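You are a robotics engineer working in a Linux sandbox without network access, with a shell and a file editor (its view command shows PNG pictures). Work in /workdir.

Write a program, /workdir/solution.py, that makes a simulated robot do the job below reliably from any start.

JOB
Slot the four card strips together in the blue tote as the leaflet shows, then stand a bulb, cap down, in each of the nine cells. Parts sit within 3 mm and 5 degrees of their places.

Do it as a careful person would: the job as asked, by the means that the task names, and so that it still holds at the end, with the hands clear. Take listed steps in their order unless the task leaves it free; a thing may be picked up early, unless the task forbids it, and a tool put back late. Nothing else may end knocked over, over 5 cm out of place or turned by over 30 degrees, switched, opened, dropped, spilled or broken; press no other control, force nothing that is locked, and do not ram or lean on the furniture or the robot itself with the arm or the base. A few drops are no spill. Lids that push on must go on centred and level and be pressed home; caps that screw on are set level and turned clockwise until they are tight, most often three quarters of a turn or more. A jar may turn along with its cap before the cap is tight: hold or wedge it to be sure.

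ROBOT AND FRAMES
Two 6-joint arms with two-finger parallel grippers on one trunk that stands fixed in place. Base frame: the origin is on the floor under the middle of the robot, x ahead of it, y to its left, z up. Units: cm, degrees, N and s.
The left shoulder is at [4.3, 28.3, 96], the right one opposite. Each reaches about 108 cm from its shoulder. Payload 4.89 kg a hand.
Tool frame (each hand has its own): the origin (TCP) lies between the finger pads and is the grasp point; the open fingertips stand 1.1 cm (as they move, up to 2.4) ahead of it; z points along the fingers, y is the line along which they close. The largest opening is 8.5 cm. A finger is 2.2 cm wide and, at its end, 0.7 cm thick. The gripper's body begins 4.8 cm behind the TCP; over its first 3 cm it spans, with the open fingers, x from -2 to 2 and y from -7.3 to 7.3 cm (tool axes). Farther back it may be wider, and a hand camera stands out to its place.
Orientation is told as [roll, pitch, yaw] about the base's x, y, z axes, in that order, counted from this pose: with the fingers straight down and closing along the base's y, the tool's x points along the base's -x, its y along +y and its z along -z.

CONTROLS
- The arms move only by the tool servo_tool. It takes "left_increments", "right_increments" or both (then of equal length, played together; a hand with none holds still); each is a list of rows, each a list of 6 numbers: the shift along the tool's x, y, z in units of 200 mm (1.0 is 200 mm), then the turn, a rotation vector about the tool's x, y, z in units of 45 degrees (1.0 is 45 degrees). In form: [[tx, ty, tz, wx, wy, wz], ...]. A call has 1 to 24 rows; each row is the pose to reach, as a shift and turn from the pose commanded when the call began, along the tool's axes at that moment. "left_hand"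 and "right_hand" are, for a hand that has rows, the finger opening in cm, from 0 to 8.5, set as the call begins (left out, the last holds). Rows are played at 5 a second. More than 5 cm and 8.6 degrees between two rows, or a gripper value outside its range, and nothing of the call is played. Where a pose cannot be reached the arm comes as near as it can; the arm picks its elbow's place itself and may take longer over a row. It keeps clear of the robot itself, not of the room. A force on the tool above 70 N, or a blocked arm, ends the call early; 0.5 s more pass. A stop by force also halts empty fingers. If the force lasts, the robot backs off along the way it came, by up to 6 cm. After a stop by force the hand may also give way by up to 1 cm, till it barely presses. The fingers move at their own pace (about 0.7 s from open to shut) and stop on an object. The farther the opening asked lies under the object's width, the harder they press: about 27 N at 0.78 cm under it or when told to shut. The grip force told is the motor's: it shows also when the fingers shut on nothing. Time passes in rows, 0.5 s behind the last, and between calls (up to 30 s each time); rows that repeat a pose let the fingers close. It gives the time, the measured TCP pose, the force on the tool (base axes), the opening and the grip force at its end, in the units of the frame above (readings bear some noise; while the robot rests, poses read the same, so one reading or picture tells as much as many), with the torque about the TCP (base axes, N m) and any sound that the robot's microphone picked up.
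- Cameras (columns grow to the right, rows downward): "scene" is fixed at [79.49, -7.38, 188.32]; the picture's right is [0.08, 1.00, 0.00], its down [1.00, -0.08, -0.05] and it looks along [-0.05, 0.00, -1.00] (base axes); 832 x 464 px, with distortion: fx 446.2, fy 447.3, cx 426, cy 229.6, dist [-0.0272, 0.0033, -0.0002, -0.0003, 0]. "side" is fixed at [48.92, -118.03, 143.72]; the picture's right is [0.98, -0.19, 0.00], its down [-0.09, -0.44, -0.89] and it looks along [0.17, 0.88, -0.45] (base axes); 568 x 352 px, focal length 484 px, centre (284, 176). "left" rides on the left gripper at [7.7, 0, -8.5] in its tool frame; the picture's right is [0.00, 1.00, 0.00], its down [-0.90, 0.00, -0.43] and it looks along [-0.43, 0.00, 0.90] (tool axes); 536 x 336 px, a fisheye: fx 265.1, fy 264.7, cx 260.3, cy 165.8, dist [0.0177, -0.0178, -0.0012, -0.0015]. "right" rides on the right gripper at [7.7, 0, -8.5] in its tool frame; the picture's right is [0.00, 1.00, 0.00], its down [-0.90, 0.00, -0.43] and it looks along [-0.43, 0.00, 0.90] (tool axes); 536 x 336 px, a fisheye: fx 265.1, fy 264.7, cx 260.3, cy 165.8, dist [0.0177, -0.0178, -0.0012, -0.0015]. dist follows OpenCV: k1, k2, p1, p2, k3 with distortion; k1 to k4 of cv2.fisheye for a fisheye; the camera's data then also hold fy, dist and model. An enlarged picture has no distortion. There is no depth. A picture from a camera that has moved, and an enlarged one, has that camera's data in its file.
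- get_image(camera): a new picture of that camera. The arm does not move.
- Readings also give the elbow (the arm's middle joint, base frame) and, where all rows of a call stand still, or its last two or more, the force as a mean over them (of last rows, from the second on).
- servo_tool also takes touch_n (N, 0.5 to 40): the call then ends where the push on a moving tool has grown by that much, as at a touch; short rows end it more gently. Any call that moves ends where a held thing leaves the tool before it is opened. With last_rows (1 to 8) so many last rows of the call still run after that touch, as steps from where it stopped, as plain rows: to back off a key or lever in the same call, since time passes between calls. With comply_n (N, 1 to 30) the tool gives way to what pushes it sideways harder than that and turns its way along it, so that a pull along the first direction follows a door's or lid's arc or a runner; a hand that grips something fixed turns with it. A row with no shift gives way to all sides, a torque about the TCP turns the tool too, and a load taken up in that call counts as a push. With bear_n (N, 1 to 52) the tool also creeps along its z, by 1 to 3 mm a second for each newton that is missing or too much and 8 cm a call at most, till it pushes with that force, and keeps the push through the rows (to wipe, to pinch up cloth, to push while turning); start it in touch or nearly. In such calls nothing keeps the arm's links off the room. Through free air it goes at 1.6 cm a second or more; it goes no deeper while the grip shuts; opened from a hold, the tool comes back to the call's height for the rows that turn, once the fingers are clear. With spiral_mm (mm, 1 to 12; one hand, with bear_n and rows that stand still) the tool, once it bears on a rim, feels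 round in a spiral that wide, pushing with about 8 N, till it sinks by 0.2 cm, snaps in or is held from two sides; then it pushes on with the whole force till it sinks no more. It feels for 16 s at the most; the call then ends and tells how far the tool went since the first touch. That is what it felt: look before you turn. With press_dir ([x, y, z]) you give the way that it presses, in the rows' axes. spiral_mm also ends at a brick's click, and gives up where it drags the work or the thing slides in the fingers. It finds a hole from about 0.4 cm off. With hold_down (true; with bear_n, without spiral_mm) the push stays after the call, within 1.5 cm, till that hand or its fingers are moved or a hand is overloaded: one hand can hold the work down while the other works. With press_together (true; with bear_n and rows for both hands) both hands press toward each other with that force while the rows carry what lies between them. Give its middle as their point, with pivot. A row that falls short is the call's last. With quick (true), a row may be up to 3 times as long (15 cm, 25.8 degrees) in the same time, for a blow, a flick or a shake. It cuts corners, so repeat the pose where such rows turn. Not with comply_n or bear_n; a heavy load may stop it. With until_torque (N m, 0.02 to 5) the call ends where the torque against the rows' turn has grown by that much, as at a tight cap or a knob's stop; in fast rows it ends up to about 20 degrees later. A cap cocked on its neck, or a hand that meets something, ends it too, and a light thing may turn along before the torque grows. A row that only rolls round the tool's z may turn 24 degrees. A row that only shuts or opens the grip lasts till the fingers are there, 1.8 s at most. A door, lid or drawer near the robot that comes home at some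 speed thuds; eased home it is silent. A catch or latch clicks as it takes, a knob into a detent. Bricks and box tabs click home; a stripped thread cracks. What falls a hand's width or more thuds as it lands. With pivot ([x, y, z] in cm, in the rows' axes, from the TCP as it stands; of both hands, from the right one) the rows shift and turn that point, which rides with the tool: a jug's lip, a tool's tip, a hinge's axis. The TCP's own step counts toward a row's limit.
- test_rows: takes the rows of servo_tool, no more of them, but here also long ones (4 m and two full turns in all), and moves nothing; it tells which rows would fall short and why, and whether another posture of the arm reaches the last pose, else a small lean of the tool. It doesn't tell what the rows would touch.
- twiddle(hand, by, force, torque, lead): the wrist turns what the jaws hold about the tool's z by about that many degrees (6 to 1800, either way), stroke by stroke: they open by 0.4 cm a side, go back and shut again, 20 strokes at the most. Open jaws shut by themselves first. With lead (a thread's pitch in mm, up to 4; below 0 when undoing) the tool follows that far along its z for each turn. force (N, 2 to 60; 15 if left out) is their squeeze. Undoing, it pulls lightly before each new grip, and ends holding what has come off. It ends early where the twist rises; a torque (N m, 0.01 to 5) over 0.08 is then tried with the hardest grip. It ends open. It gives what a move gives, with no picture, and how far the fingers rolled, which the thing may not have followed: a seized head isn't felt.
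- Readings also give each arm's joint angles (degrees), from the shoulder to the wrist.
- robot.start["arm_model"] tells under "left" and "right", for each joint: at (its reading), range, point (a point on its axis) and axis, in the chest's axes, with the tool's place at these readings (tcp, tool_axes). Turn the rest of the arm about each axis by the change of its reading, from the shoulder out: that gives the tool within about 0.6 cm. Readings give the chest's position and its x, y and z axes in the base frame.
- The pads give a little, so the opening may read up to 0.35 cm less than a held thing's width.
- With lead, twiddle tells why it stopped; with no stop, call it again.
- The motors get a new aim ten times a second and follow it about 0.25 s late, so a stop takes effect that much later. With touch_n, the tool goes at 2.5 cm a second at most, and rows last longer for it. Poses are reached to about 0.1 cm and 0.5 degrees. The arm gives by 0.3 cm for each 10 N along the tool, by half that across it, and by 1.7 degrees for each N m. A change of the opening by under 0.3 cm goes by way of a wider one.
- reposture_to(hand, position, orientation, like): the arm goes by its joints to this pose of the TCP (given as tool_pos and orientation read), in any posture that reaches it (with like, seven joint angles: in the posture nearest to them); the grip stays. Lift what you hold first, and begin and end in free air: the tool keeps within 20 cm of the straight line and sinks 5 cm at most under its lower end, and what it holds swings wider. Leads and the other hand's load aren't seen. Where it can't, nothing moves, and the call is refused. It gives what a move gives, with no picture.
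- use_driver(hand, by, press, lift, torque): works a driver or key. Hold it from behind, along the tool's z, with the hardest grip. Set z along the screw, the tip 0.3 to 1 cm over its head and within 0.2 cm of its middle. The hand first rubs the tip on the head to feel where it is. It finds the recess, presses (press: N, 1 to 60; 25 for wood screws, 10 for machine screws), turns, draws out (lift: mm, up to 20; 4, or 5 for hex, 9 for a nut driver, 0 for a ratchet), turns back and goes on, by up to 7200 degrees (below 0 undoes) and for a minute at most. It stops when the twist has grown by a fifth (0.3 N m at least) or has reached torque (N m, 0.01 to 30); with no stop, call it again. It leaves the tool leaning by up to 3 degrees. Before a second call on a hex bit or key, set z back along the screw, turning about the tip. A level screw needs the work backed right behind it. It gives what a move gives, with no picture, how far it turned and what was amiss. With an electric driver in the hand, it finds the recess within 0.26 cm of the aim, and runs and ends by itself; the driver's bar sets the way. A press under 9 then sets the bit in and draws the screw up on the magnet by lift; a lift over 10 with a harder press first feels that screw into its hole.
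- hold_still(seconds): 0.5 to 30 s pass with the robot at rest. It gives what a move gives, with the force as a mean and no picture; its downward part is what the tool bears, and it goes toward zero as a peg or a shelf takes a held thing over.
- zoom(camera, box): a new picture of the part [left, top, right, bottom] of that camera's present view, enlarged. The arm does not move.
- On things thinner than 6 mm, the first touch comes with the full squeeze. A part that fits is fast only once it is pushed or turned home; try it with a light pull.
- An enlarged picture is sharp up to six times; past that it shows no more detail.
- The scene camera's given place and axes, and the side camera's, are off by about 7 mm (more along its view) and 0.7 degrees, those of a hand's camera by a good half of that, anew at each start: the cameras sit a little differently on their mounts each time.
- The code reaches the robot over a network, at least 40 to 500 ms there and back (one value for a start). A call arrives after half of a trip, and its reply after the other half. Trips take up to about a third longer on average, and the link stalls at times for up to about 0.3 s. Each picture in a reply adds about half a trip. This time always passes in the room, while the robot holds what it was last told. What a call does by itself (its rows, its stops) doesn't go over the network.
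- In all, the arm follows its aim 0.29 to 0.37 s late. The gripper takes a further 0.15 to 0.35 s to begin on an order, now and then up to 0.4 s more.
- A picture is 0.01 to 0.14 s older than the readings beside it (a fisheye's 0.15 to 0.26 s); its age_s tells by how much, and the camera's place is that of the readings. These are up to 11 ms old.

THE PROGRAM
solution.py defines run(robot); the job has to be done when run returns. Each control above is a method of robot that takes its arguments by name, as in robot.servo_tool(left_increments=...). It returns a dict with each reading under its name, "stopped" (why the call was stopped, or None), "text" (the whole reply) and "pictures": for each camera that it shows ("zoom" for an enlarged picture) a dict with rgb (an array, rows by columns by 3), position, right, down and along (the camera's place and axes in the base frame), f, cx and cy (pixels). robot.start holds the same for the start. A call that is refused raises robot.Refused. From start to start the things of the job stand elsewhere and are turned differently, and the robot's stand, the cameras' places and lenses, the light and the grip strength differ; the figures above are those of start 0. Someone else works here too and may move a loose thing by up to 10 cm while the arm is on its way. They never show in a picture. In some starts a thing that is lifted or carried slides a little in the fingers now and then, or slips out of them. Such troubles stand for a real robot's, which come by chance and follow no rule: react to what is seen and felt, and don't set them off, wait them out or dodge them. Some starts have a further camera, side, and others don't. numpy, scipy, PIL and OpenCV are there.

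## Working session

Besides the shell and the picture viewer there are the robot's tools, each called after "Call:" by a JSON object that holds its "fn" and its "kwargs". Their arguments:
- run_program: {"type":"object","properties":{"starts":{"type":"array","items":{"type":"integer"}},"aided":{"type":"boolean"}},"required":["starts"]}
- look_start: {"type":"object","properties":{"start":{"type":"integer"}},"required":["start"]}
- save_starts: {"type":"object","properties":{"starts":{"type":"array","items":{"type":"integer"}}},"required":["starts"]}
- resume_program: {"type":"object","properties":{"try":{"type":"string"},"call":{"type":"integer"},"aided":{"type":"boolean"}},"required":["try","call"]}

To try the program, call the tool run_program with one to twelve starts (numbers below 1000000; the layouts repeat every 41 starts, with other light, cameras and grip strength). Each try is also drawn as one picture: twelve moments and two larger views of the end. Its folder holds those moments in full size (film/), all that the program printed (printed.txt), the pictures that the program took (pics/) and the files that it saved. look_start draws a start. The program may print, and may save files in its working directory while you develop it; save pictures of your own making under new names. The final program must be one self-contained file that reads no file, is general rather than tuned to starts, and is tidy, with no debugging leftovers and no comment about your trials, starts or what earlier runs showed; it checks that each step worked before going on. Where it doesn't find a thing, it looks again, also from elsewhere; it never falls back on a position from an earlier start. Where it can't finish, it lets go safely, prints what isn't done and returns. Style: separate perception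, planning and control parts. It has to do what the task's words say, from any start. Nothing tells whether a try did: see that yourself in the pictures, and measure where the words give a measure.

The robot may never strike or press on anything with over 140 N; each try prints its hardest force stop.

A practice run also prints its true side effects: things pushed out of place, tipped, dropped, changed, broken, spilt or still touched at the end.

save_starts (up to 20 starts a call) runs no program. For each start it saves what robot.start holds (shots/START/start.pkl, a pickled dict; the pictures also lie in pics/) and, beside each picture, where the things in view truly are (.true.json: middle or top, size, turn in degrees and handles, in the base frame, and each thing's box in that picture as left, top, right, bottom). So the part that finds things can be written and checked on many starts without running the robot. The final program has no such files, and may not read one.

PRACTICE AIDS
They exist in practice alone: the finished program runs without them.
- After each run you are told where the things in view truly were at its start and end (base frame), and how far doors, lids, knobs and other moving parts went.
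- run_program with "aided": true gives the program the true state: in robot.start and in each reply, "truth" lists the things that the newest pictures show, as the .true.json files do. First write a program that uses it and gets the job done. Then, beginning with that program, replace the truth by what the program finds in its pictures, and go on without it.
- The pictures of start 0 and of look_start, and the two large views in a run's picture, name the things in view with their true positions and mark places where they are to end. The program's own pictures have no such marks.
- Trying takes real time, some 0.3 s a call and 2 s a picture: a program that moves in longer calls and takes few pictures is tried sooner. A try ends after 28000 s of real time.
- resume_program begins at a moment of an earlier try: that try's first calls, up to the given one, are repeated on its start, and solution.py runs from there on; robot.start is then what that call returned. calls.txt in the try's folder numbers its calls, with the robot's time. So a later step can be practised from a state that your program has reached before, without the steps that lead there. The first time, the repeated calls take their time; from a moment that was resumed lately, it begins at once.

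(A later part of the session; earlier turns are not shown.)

View /workdir/view/m.png

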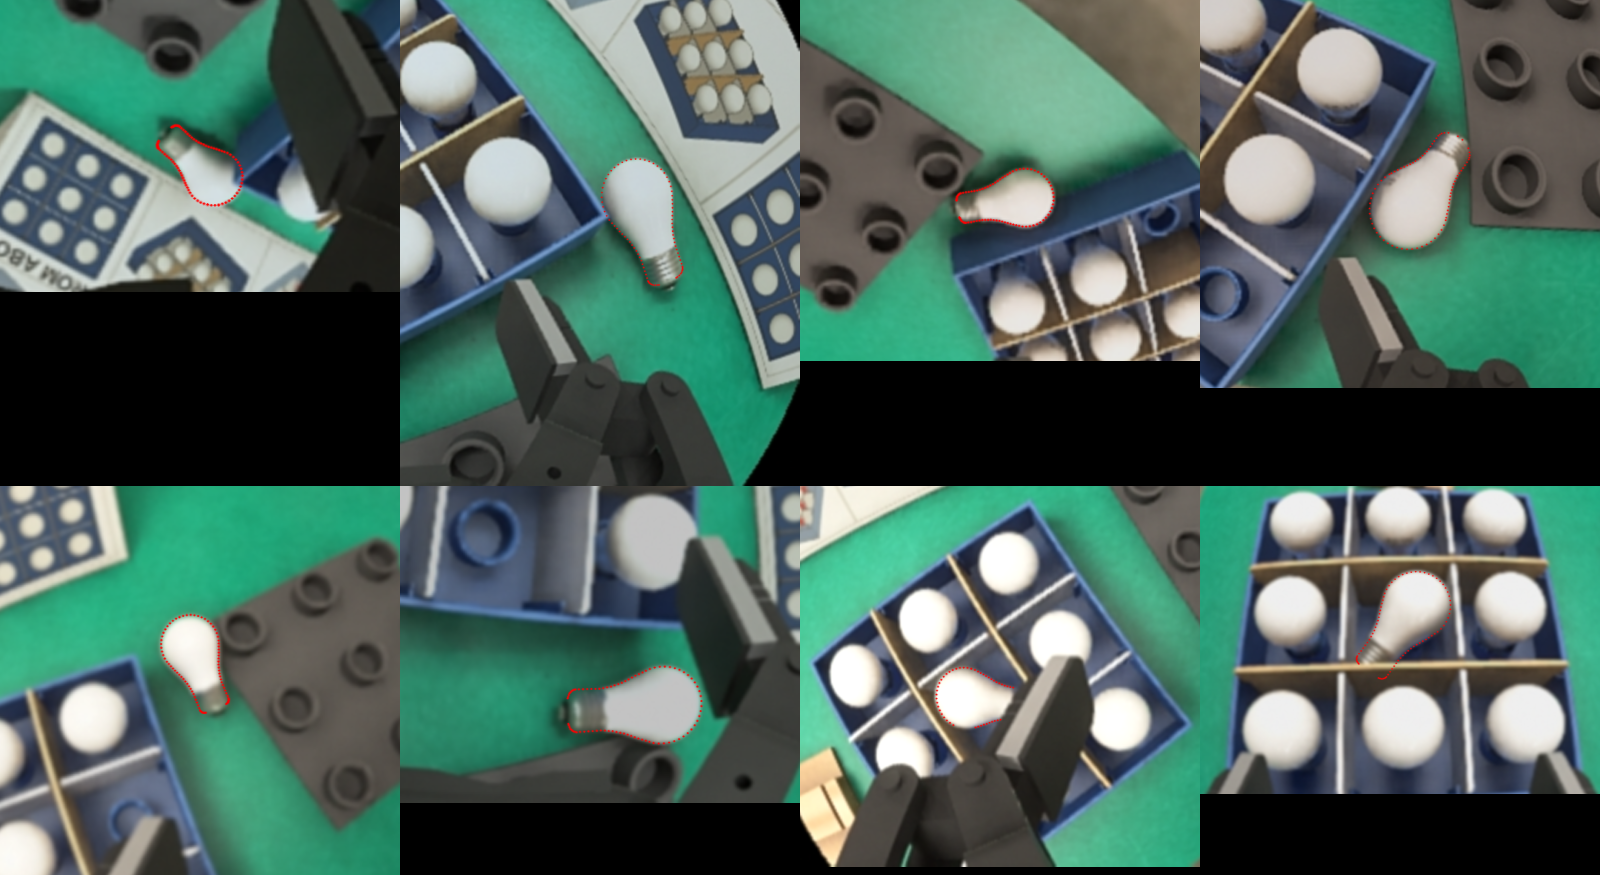

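```bash
cd /workdir; ls; wc -l src/*.py; cat build.sh; ls dev; ls runs | tail -30
```

```text
build.sh
dev
pics
runs
shots
solution.py
src
start0
summ.py
view
   177 src/a_geometry.py
   366 src/b_models.py
   178 src/c_views.py
   412 src/d_finding.py
   219 src/e_reach.py
   436 src/f_plans.py
   219 src/g_control.py
   135 src/h_survey.py
   186 src/i_handling.py
   114 src/j_job.py
  2442 total
#!/bin/bash
cd /workdir; cat src/*.py "$@" > solution.py; python3 -c "compile(open('solution.py').read(),'s','exec')" && wc -l solution.py
base.py
bot2.py
cache_held.py
cache_stray.py
collect.py
drop.py
dropb.py
ed.py
fake.py
final.py
fit0.py
fit1.py
hc
kin.py
lg.sh
lib.py
mk_stray.py
mont.py
rec.py
rect.py
replay.py
sc
strays.pkl
t_bulbs.py
t_cal.py
t_col.py
t_find.py
t_h.py
t_hc.py
t_held.py
t_home.py
t_lean.py
t_miss.py
t_plan.py
t_prof.py
t_rack.py
t_res.py
t_rescue.py
t_sc.py
t_scene.py
t_strips.py
t_strips_plan.py
trace.py
014_start26
014_start3
014_start34
014_start38
014_start6
015_start16
015_start17
015_start18
015_start19
015_start2
015_start20
015_start21
015_start26
016_start19
017_start20
017_start22
017_start23
017_start25
017_start27
017_start28
017_start29
017_start30
018_start25
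018_start27
018_start29
018_start30
018_start31
018_start32
018_start35
018_start37
```

```bash
cd /workdir; cat src/a_geometry.py src/b_models.py
```

```text
"""Slot four card strips together in the blue tote, then stand a bulb in each of its nine cells.

The file has five parts: geometry, the models of the things, perception, planning and control,
followed by the job that ties them together. Lengths are in cm, angles in degrees, and poses are
4 x 4 matrices in the robot's base frame.
"""
import collections
import copy
import itertools

import cv2
import numpy as np
from scipy import ndimage, spatial
from scipy.spatial.transform import Rotation

TABLE = 74.0
HANDS = ('left', 'right')


# ======================================================================================
# Geometry
# ======================================================================================

X, Y, Z = np.eye(3)


def unit(v):
    v = np.asarray(v, float)
    return v / np.maximum(np.linalg.norm(v, axis=-1, keepdims=True), 1e-9)


def frame(rotation, position):
    """The pose, or the stack of poses, with these rotation matrices and positions."""
    rotation, position = np.asarray(rotation, float), np.asarray(position, float)
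    pose = np.zeros(np.broadcast_shapes(rotation.shape[:-2], position.shape[:-1]) + (4, 4))
    pose[..., :3, :3], pose[..., :3, 3], pose[..., 3, 3] = rotation, position, 1
    return pose


def shift(vector):
    return frame(np.eye(3), vector)


def turn(axis, degrees):
    vector = np.asarray(degrees, float)[..., None] * axis
    rotation = Rotation.from_rotvec(vector.reshape(-1, 3), degrees=True).as_matrix()
    return frame(rotation.reshape(vector.shape + (3,)), np.zeros(3))


def twist(step):
    """The pose of six numbers: a shift and a rotation vector."""
    step = np.asarray(step, float)
    return frame(Rotation.from_rotvec(step[..., 3:], degrees=True).as_matrix(), step[..., :3])


def untwist(pose):
    rotation = Rotation.from_matrix(pose[..., :3, :3]).as_rotvec(degrees=True)
    return np.concatenate([pose[..., :3, 3], rotation], -1)


def inverse(pose):
    back = np.swapaxes(pose[..., :3, :3], -1, -2)
    return frame(back, -(back @ pose[..., :3, 3:])[..., 0])


def apply(pose, points):
    """Points (n, 3) of a pose's own frame, in the frame that the pose is told in."""
    return np.asarray(points, float) @ np.swapaxes(pose[..., :3, :3], -1, -2) + pose[..., None, :3, 3]


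def place(pose):
    return pose[..., :3, 3]


def standing(x, y, yaw=0.0, z=TABLE):
    return shift([x, y, z]) @ turn(Z, yaw)


def heading(pose):
    return np.degrees(np.arctan2(pose[1, 0], pose[0, 0]))


def angle(a, b):
    return np.degrees(np.arccos(np.clip(np.sum(unit(a) * unit(b), -1), -1, 1)))


def gap(a, b):
    """The distance between the places of two poses."""
    return np.linalg.norm(place(a) - place(b), axis=-1)


def is_near(a, b, distance, degrees):
    """Whether two poses agree in their places and in the directions of their z axes."""
    return gap(a, b) < distance and angle(a[:3, 2], b[:3, 2]) < degrees


def pointing(direction, position):
    """A pose, or a stack of them, whose z axis points in this direction."""
    z = unit(direction)
    x = unit(np.cross(np.where(np.abs(z[..., 2:]) < 0.9, Z, Y), z))
    return frame(np.stack([x, np.cross(z, x), z], -1), position)


def circle(count):
    angles = np.linspace(0, 2 * np.pi, count, endpoint=False)
    return np.stack([np.cos(angles), np.sin(angles), 0 * angles], -1)


def between(a, b, steps):
    """Poses on the straight way from a to b, without a."""
    return a @ twist(np.outer(np.arange(1, steps + 1) / steps, untwist(inverse(a) @ b)))


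class Solids:
    """Boxes (pose, half sizes) and balls (x, y, z, radius) that take up room and block sight."""

    def __init__(self, boxes=(), balls=()):
        self.boxes = list(boxes)
        self.balls = np.reshape(np.asarray(balls, float), (-1, 4))

    def __add__(self, other):
        return Solids(self.boxes + other.boxes, np.vstack([self.balls, other.balls]))

    def moved(self, pose):
        return Solids([(pose @ at, half) for at, half in self.boxes],
                      np.c_[apply(pose, self.balls[:, :3]), self.balls[:, 3]])

    def distance(self, points, limit=10.0):
        """How far each point lies from the nearest solid (below zero inside), up to a limit."""
        flat = points.reshape(-1, 3)
        limits = np.broadcast_to(limit, points.shape[:-1]).ravel()
        nearest = limits.astype(float)
        low, high = (flat - limits[:, None]).T.copy(), (flat + limits[:, None]).T.copy()

        def near(centre, span):
            index = np.flatnonzero((low[2] < centre[2] + span[2]) & (high[2] > centre[2] - span[2]))
            for k in (0, 1):
                index = index[(low[k, index] < centre[k] + span[k]) & (high[k, index] > centre[k] - span[k])]
            return index

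        for at, half in self.boxes:
            index = near(place(at), np.abs(at[:3, :3]) @ half)
            if len(index):
                out = np.abs((flat[index] - place(at)) @ at[:3, :3]) - half
                away = np.linalg.norm(np.maximum(out, 0), axis=1) + np.minimum(out.max(1), 0)
                nearest[index] = np.minimum(nearest[index], away)
        for ball in self.balls:
            index = near(ball[:3], ball[[3, 3, 3]])
            if len(index):
                nearest[index] = np.minimum(nearest[index], np.linalg.norm(flat[index] - ball[:3], axis=1) - ball[3])
        return nearest.reshape(points.shape[:-1])

    def hide(self, points, eye, margin=0.1, skip=0.15):
        """Which points an eye cannot see. What lies within `skip` of a point does not hide it."""
        length = np.linalg.norm(eye - points, axis=1)
        ray = (eye - points) / length[:, None]
        hidden = np.zeros(len(points), bool)
        for at, half in self.boxes:
            start, way = (points - place(at)) @ at[:3, :3], ray @ at[:3, :3]
            way = np.where(np.abs(way) < 1e-9, 1e-9, way)
            first, second = (-half - margin - start) / way, (half + margin - start) / way
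            enter, leave = np.minimum(first, second).max(1), np.maximum(first, second).min(1)
            hidden |= (enter < leave) & (enter > skip) & (enter < length)
        if len(self.balls):
            offset = self.balls[None, :, :3] - points[:, None]
            along = np.einsum('ijk,ik->ij', offset, ray)
            aside = np.einsum('ijk,ijk->ij', offset, offset) - along ** 2
            hidden |= np.any((aside < (self.balls[:, 3] + margin) ** 2) & (along > skip)
                             & (along < length[:, None] - 3), axis=1)
        return hidden


def box(low, high):
    low, high = np.array(low, float), np.array(high, float)
    return shift((low + high) / 2), (high - low) / 2


# ======================================================================================
# Models of the things
#
# Each has a pose, the solids that it takes up, and an outline: points on the edges that an
# eye sees, their outward normals, and the mix of red, green and blue that falls off there.
# ======================================================================================

REDNESS = np.array([1.0, 0.0, 0.0])
BLUENESS = np.array([0.0, -1.0, 1.0])
BRIGHT_BLUE = np.array([0.0, 0.0, 1.0])
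NOT_GREEN = np.array([1.0, -1.0, 0.0])
OWN_COLOUR = np.zeros(3)  # in place of a mix: the colour changes from the thing's own to any other


def edge(start, end, outward, eye, colour, spacing=0.6):
    """The outline of one straight edge, as rows of point, normal and colour."""
    start, end = np.asarray(start, float), np.asarray(end, float)
    count = max(1, round(np.linalg.norm(end - start) / spacing))
    points = start + np.outer((np.arange(count) + 0.5) / count, end - start)
    normals = unit(np.cross(end - start, points - eye))
    normals *= np.sign(normals @ outward)[:, None]
    return np.c_[points, normals, np.tile(colour, (count, 1))]


def ring(centre, radius, sign, eye, colour):
    """The outline of a level ring's outer (+1) or inner (-1) edge, where its wall is in sight."""
    out = circle(20)
    points = centre + radius * out
    normals = unit(np.cross(np.cross(Z, out), points - eye))
    normals *= np.sign(sign * np.sum(normals * out, 1))[:, None]
    rows = np.c_[points, normals, np.tile(colour, (len(out), 1))]
    return rows[np.sum(sign * out * unit(eye - points), 1) > 0.02]


def rectangle(half_x, half_y, z=0.0, count=6):
    """Points on the border of a level rectangle."""
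    along, ones = np.linspace(-1, 1, count + 2)[1:-1], np.ones(count)
    border = np.vstack([np.c_[along, ones], np.c_[along, -ones], np.c_[ones, along], np.c_[-ones, along]])
    return np.c_[border * [half_x, half_y], np.full(len(border), z)]


def is_blue(rgb):
    return np.clip((rgb[..., 2] - rgb[..., :2].max(-1)) / (rgb[..., 2] + 0.05) / 0.1 - 1.2, 0, 1)


def is_green(rgb):
    return np.clip((rgb[..., 1] - rgb[..., 0]) / (rgb[..., 1] + 0.03) / 0.12 - 1.2, 0, 1) * (1 - is_blue(rgb))


def is_plain(rgb):
    """Neither the table's green nor the tote's blue."""
    return 1 - is_green(rgb) - is_blue(rgb)


def is_dark(rgb):
    return is_plain(rgb) * np.clip((0.5 - rgb[..., 0]) / 0.1, 0, 1)


def is_light(rgb):
    return is_plain(rgb) - is_dark(rgb)


def warmth(rgb):
    return (rgb[..., 0] - rgb[..., 2]) / (rgb[..., 0] + 0.03)


def is_brown(rgb):
    return np.clip((warmth(rgb) - 0.25) / 0.12, 0, 1) * np.clip(rgb[..., 0] / 0.1 - 2, 0, 1)


def is_wood(rgb):
    return np.clip((warmth(rgb) - 0.15) / 0.12, 0, 1) * np.clip(rgb[..., 0] / 0.1 - 2, 0, 1)


def is_glaring_brown(rgb):
    """Brown, or the pale yellow of brown card that mirrors the light."""
    yellowness = (rgb[..., 1] - rgb[..., 2]) / (rgb[..., 0] + 0.03)
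    glare = is_plain(rgb) * np.clip((rgb[..., 0] - 0.55) / 0.1, 0, 1) * np.clip((yellowness - 0.07) / 0.04, 0, 1)
    return np.maximum(is_brown(rgb), glare)


def is_white(rgb):
    return is_plain(rgb) * np.clip((rgb[..., 0] - 0.3) / 0.12, 0, 1) * np.clip((0.39 - warmth(rgb)) / 0.12, 0, 1)


def paleness(rgb):
    return rgb.min(-1)


class Thing:
    SHADED = False  # whether parts of it may look darker than what lies behind them

    def __init__(self, pose):
        self.pose = pose

    def at(self, pose):
        """The same thing in another pose."""
        other = copy.copy(self)
        other.pose = pose
        return other

    def solids(self):
        return self.shape().moved(self.pose)


class Tray(Thing):
    """A tray with three by three sockets for bulbs. Its origin is the middle of its underside."""
    CELLS = list(itertools.product((-1, 0, 1), repeat=2))

    def socket(self, cell, height):
        return np.array([cell[0] * self.PITCH[0], cell[1] * self.PITCH[1], height])

    def seat(self, cell):
        """The pose of a bulb that stands in a cell's socket."""
        return self.pose @ shift(self.socket(cell, self.FLOOR + Bulb.FOOT))

    def covers(self, point):
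        return np.all(np.abs(apply(inverse(self.pose), [point])[0, :2]) < self.HALF)

    def sides(self):
        """For each side: its outward direction and distance, its own direction and half length."""
        return [(sign * out, self.HALF[k], along, self.HALF[1 - k])
                for k, (out, along) in enumerate([(X, Y), (Y, X)]) for sign in (1, -1)]

    def socket_outlines(self, eye, colour):
        return [ring(self.socket(cell, self.SOCKET_TOP), radius, sign, eye, colour)
                for cell in self.CELLS for radius, sign in zip(self.SOCKET_RADII, (-1, 1))]

    def socket_boxes(self):
        corner = np.array([self.SOCKET_RADII[1], self.SOCKET_RADII[1], 0]) * 0.93
        return [box(self.socket(cell, 0) - corner, self.socket(cell, self.SOCKET_TOP) + corner)
                for cell in self.CELLS]


class Tote(Tray):
    HALF, HEIGHT, WALL, FLOOR = (12.4, 11.5), 5.6, 0.37, 0.4
    PITCH, SOCKET_TOP, SOCKET_RADII = (8.0, 7.4), 2.62, (1.385, 1.74)
    GROOVES = list(itertools.product(('white', 'brown'), (-1, 1)))

    def pattern(self):
        inside = np.vstack([rectangle(10.4, 9.5, 4), rectangle(5, 5, 2, 2)])
        return [(inside, is_blue, 1), (rectangle(14.9, 14, 4), is_blue, -1)]

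    def walls(self):
        boxes = []
        for out, distance, along, half in self.sides():
            middle = out * (distance - self.WALL / 2) + Z * self.HEIGHT / 2
            boxes.append((shift(middle), np.abs(out) * self.WALL / 2 + along * half + Z * self.HEIGHT / 2))
        return boxes

    def shape(self):
        floor = box([-self.HALF[0], -self.HALF[1], 0], [*self.HALF, self.FLOOR])
        return Solids(self.walls() + [floor] + self.socket_boxes())

    def outline(self, eye, coarse):
        rows = []
        for out, distance, along, half in self.sides():
            ends = np.outer([-1, 1], along) * (half - 0.7) + out * distance
            top = ends + Z * self.HEIGHT
            if eye @ out < distance:
                rows.append(edge(*top, out + Z, eye, BLUENESS))
                if not coarse and eye @ out < distance - 2:
                    rows.append(edge(*(top - out * self.WALL), -out, eye, BRIGHT_BLUE))
            else:
                rows.append(edge(*ends, out - Z, eye, BLUENESS, 0.6 if coarse else 2.0))
                if not coarse and eye @ out > distance + 2:
                    rows.append(edge(*top, out, eye, BRIGHT_BLUE))
        if not coarse:
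            rings = np.vstack(self.socket_outlines(eye, BRIGHT_BLUE))
            rows.append(rings[~Solids(self.walls()).hide(rings[:, :3], eye)])
        return np.vstack(rows)

    def groove(self, key):
        """The pose of a strip that is home in one of the two pairs of grooves for its colour."""
        colour, side = key
        height = self.FLOOR + Strip.HEIGHT / 2
        if colour == 'white':
            return self.pose @ shift([0, side * self.PITCH[1] / 2, height])
        return self.pose @ shift([side * self.PITCH[0] / 2, 0, height]) @ turn(Z, 90)


class Carrier(Tray):
    HALF, FLOOR = (10.8, 10.8), 0.6
    PITCH, SOCKET_TOP, SOCKET_RADII = (8.0, 8.0), 2.8, (1.42, 1.97)

    def pattern(self):
        inside = np.vstack([rectangle(9.6, 9.6), rectangle(4, 4, 0, 3)])
        return [(inside, is_dark, 1), (rectangle(12.2, 12.2), is_plain, -1)]

    def shape(self):
        return Solids([box([-self.HALF[0], -self.HALF[1], 0], [*self.HALF, self.FLOOR])] + self.socket_boxes())

    def outline(self, eye, coarse):
        rows = []
        for out, distance, along, half in self.sides():
            ends = np.outer([-1, 1], along) * (half - 0.5) + out * distance
            far = eye @ out < distance
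            rows.append(edge(*(ends + Z * self.FLOOR * far), out + (Z if far else -Z), eye, NOT_GREEN,
                             0.6 if coarse else 1.5))
        return np.vstack(rows if coarse else rows + self.socket_outlines(eye, REDNESS))


class Strip(Thing):
    """A card strip, x along it and z up as it stands in the tote: a white one has its two slots
    in the top edge, a brown one in the bottom edge."""
    HEIGHT, THICK, SLOT_DEPTH, SLOT_WIDTH = 6.6, 0.3, 3.4, 0.42
    KINDS = {'white': (23.8, 4.0, 1), 'brown': (22.0, 3.7, -1)}

    def __init__(self, colour, pose, stray=False):
        super().__init__(pose)
        self.colour, self.stray = colour, stray
        self.length, self.slot, self.slot_side = self.KINDS[colour]
        self.half = np.array([self.length, self.THICK, self.HEIGHT]) / 2
        self.measure = is_white if colour == 'white' else is_glaring_brown if stray else is_brown

    def shape(self):
        return Solids([box(-self.half, self.half)])

    def pattern(self):
        x, z = self.half[0], self.half[2]
        inside = np.vstack([rectangle(x - 0.6, z - 0.6, count=4), rectangle(x - 5, 0.9, count=2)])
        outside = rectangle(x + 0.8, z + 0.8, count=4)
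        return [(inside[:, [0, 2, 1]], self.measure, 1), (outside[:, [0, 2, 1]], self.measure, -1)]

    def balls(self):
        xs = np.linspace(0.3 - self.half[0], self.half[0] - 0.3, 17)
        return np.array([[x, 0, z, 0.3] for x in xs for z in (-3.0, -1.5, 0, 1.5, 3.0)])

    def grid(self, spacing, inset=0.0):
        """Points all over its middle plane."""
        xs, zs = (np.linspace(-half, half, round(2 * half / spacing) + 1) for half in self.half[::2] - inset)
        return np.array([[x, 0, z] for x in xs for z in zs])

    def borders(self, coarse):
        """The straight pieces of the cut border, as start, end and outward direction."""
        x, z, up = self.half[0] - 0.2, self.half[2], self.slot_side * Z
        pieces = [(-x * X - z * up, x * X - z * up, -up)]
        pieces += [(s * self.half[0] * X - (z - 0.3) * Z, s * self.half[0] * X + (z - 0.3) * Z, s * X)
                   for s in (-1, 1)]
        stops = [-x, -self.slot - 0.6, -self.slot + 0.6, self.slot - 0.6, self.slot + 0.6, x]
        pieces += [(a * X + z * up, b * X + z * up, up) for a, b in zip(stops[::2], stops[1::2])]
        if not coarse:
            for middle, s in itertools.product((-self.slot, self.slot), (-1, 1)):
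                wall = (middle + s * self.SLOT_WIDTH / 2) * X
                pieces.append((wall + (z - self.SLOT_DEPTH + 0.5) * up, wall + (z - 0.9) * up, -s * X))
        return pieces

    def outline(self, eye, coarse):
        face = Y * np.sign(eye[1])
        near = face * self.half[1]
        edge_on = abs(eye[1]) < 0.04 * np.linalg.norm(eye)
        rows = [np.zeros((0, 9))]
        for start, end, out in self.borders(coarse):
            spacing = 0.35 if out[0] else 0.7
            in_slot = out[0] and abs(start[0]) < self.half[0]
            sight = eye - (start + end) / 2
            if in_slot and abs(sight[0]) > 0.6 * abs(sight[1]):
                continue
            colour = REDNESS if edge_on or (out[2] > 0 and unit(sight)[2] > 0.2) else OWN_COLOUR
            if sight @ out > 0:
                rows.append(edge(start - near, end - near, out - face, eye, colour, spacing))
                if edge_on or (out[2] > 0 and not coarse and sight @ out > abs(sight[1])):
                    rows.append(edge(start + near, end + near, face - out * 0.1, eye, colour, spacing))
            elif not edge_on:
                rows.append(edge(start + near, end + near, out + face, eye, colour, spacing))
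        return np.vstack(rows)


class Bulb(Thing):
    """A bulb. Its origin is the middle of the globe, and z points away from the cap."""
    RADIUS, FOOT = 2.41, 6.35
    SHADED = True
    PROFILE = np.array([(2.24, -0.87), (1.96, -1.6), (1.6, -2.4), (1.37, -3.2), (1.27, -3.9), (1.29, -5.4),
                        (1.26, -5.53), (1.14, -5.69), (0.88, -5.79)])

    def __init__(self, pose, sure=True):
        super().__init__(pose)
        self.sure = sure

    def balls(self):
        return np.array([[0, 0, 0, self.RADIUS], [0, 0, -2.0, 1.7], [0, 0, -3.6, 1.34], [0, 0, -5.05, 1.3]])

    def shape(self):
        return Solids(balls=self.balls())

    def lean(self):
        return angle(self.pose[:3, 2], Z)

    def globe_outline(self, eye, count=48):
        distance = np.linalg.norm(eye)
        sine = self.RADIUS / distance
        toward = pointing(eye, np.zeros(3))
        normals = apply(toward, circle(count) * np.sqrt(1 - sine ** 2) + sine * Z)
        return np.c_[normals * self.RADIUS, normals, np.tile(REDNESS, (count, 1))]

    def stem_outline(self, eye):
        lengths = np.r_[0, np.cumsum(np.linalg.norm(np.diff(self.PROFILE, axis=0), axis=1))]
        along = np.r_[np.arange(0, lengths[-4], 0.25), np.arange(lengths[-4], lengths[-1], 0.07)]
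        radius, height = (np.interp(along, lengths, column) for column in self.PROFILE.T)
        slope = ndimage.gaussian_filter1d(np.gradient(np.c_[radius, height], along, axis=0), 1.5, axis=0)
        out, up = unit(slope[:, ::-1] * [-1, 1]).T
        aside = max(np.hypot(eye[0], eye[1]), 1e-6)
        cosine = (out * radius + up * (height - eye[2])) / np.maximum(out * aside, 1e-6)
        rows = []
        for sign in (1, -1):
            bearing = np.arctan2(eye[1], eye[0]) + sign * np.arccos(np.clip(cosine, -1, 1))
            way = np.c_[np.cos(bearing), np.sin(bearing)]
            rows.append(np.c_[way * radius[:, None], height, way * out[:, None], up,
                              np.tile(REDNESS, (len(way), 1))][np.abs(cosine) < 1])
        rows = np.vstack(rows)
        return rows[~Solids(balls=self.balls()[:2]).hide(rows[:, :3], eye, margin=0.08, skip=1.0)]

    def outline(self, eye, coarse):
        globe = self.globe_outline(eye)
        return np.vstack([globe[globe[:, 2] > self.PROFILE[0, 1]], self.stem_outline(eye)])


class Globe(Bulb):
    """A bulb whose cap is yet to be found."""

    def outline(self, eye, coarse):
        return self.globe_outline(eye)


class Holder(Thing):
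    """The wooden stand of the strips, x along the strips."""
    PITCH, FLOOR = 5.0, 0.8

    def pattern(self):
        inside = np.vstack([rectangle(4, 8.5, 1), rectangle(1, 5, 2, 3)])
        return [(inside, is_wood, 1), (rectangle(15, 13, 3), is_plain, -0.6), (rectangle(6.2, 10.7, 0.8), is_wood, -0.4)]

    def slots(self):
        """The poses of strips that stand in it."""
        return self.pose @ shift([[0, k * self.PITCH, self.FLOOR + Strip.HEIGHT / 2] for k in (-1.5, -0.5, 0.5, 1.5)])

    def shape(self):
        return Solids([box([-5, -9.5, 0], [5, 9.5, self.FLOOR]), box([-2.2, -9.5, 0], [2.2, 9.5, 2.6])])

    def outline(self, eye, coarse):
        sides = [(s * out, distance, along * half) for s in (-1, 1)
                 for out, distance, along, half in ((X, 5, Y, 9.3), (Y, 9.5, X, 4.8))]
        return np.vstack([edge(out * distance - half + Z * self.FLOOR, out * distance + half + Z * self.FLOOR,
                               out + Z * (eye @ out < distance), eye, REDNESS) for out, distance, half in sides])


class Leaflet(Thing):
    """The leaning leaflet. Its origin is the middle of its lower edge, and x points behind it."""
    WIDTH, HEIGHT, LEAN = 42.0, 29.7, 26.0

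    def pattern(self):
        sheet = turn(Y, self.LEAN - 90) @ shift(X * self.HEIGHT / 2)
        inside, outside = (rectangle(self.HEIGHT / 2 + step, self.WIDTH / 2 + step, count=8) for step in (-1.2, 2))
        return [(apply(sheet, inside), is_light, 1), (apply(sheet, outside), is_light, -1)]

    def shape(self):
        sheet, half = box([0, -self.WIDTH / 2, 0], [1, self.WIDTH / 2, self.HEIGHT])
        return Solids([(turn(Y, self.LEAN) @ sheet, half),
                       box([9, -self.WIDTH / 2, 0], [19, self.WIDTH / 2, 18])])

    def outline(self, eye, coarse):
        up, side = turn(Y, self.LEAN)[:3, 2] * self.HEIGHT, Y * self.WIDTH / 2
        return np.vstack([edge(-side, side, -X - Z, eye, REDNESS, 1.5), edge(up - side, up + side, up, eye, REDNESS, 1.5),
                          edge(side, side + up, Y, eye, REDNESS, 1.5), edge(-side, up - side, -Y, eye, REDNESS, 1.5)])
```

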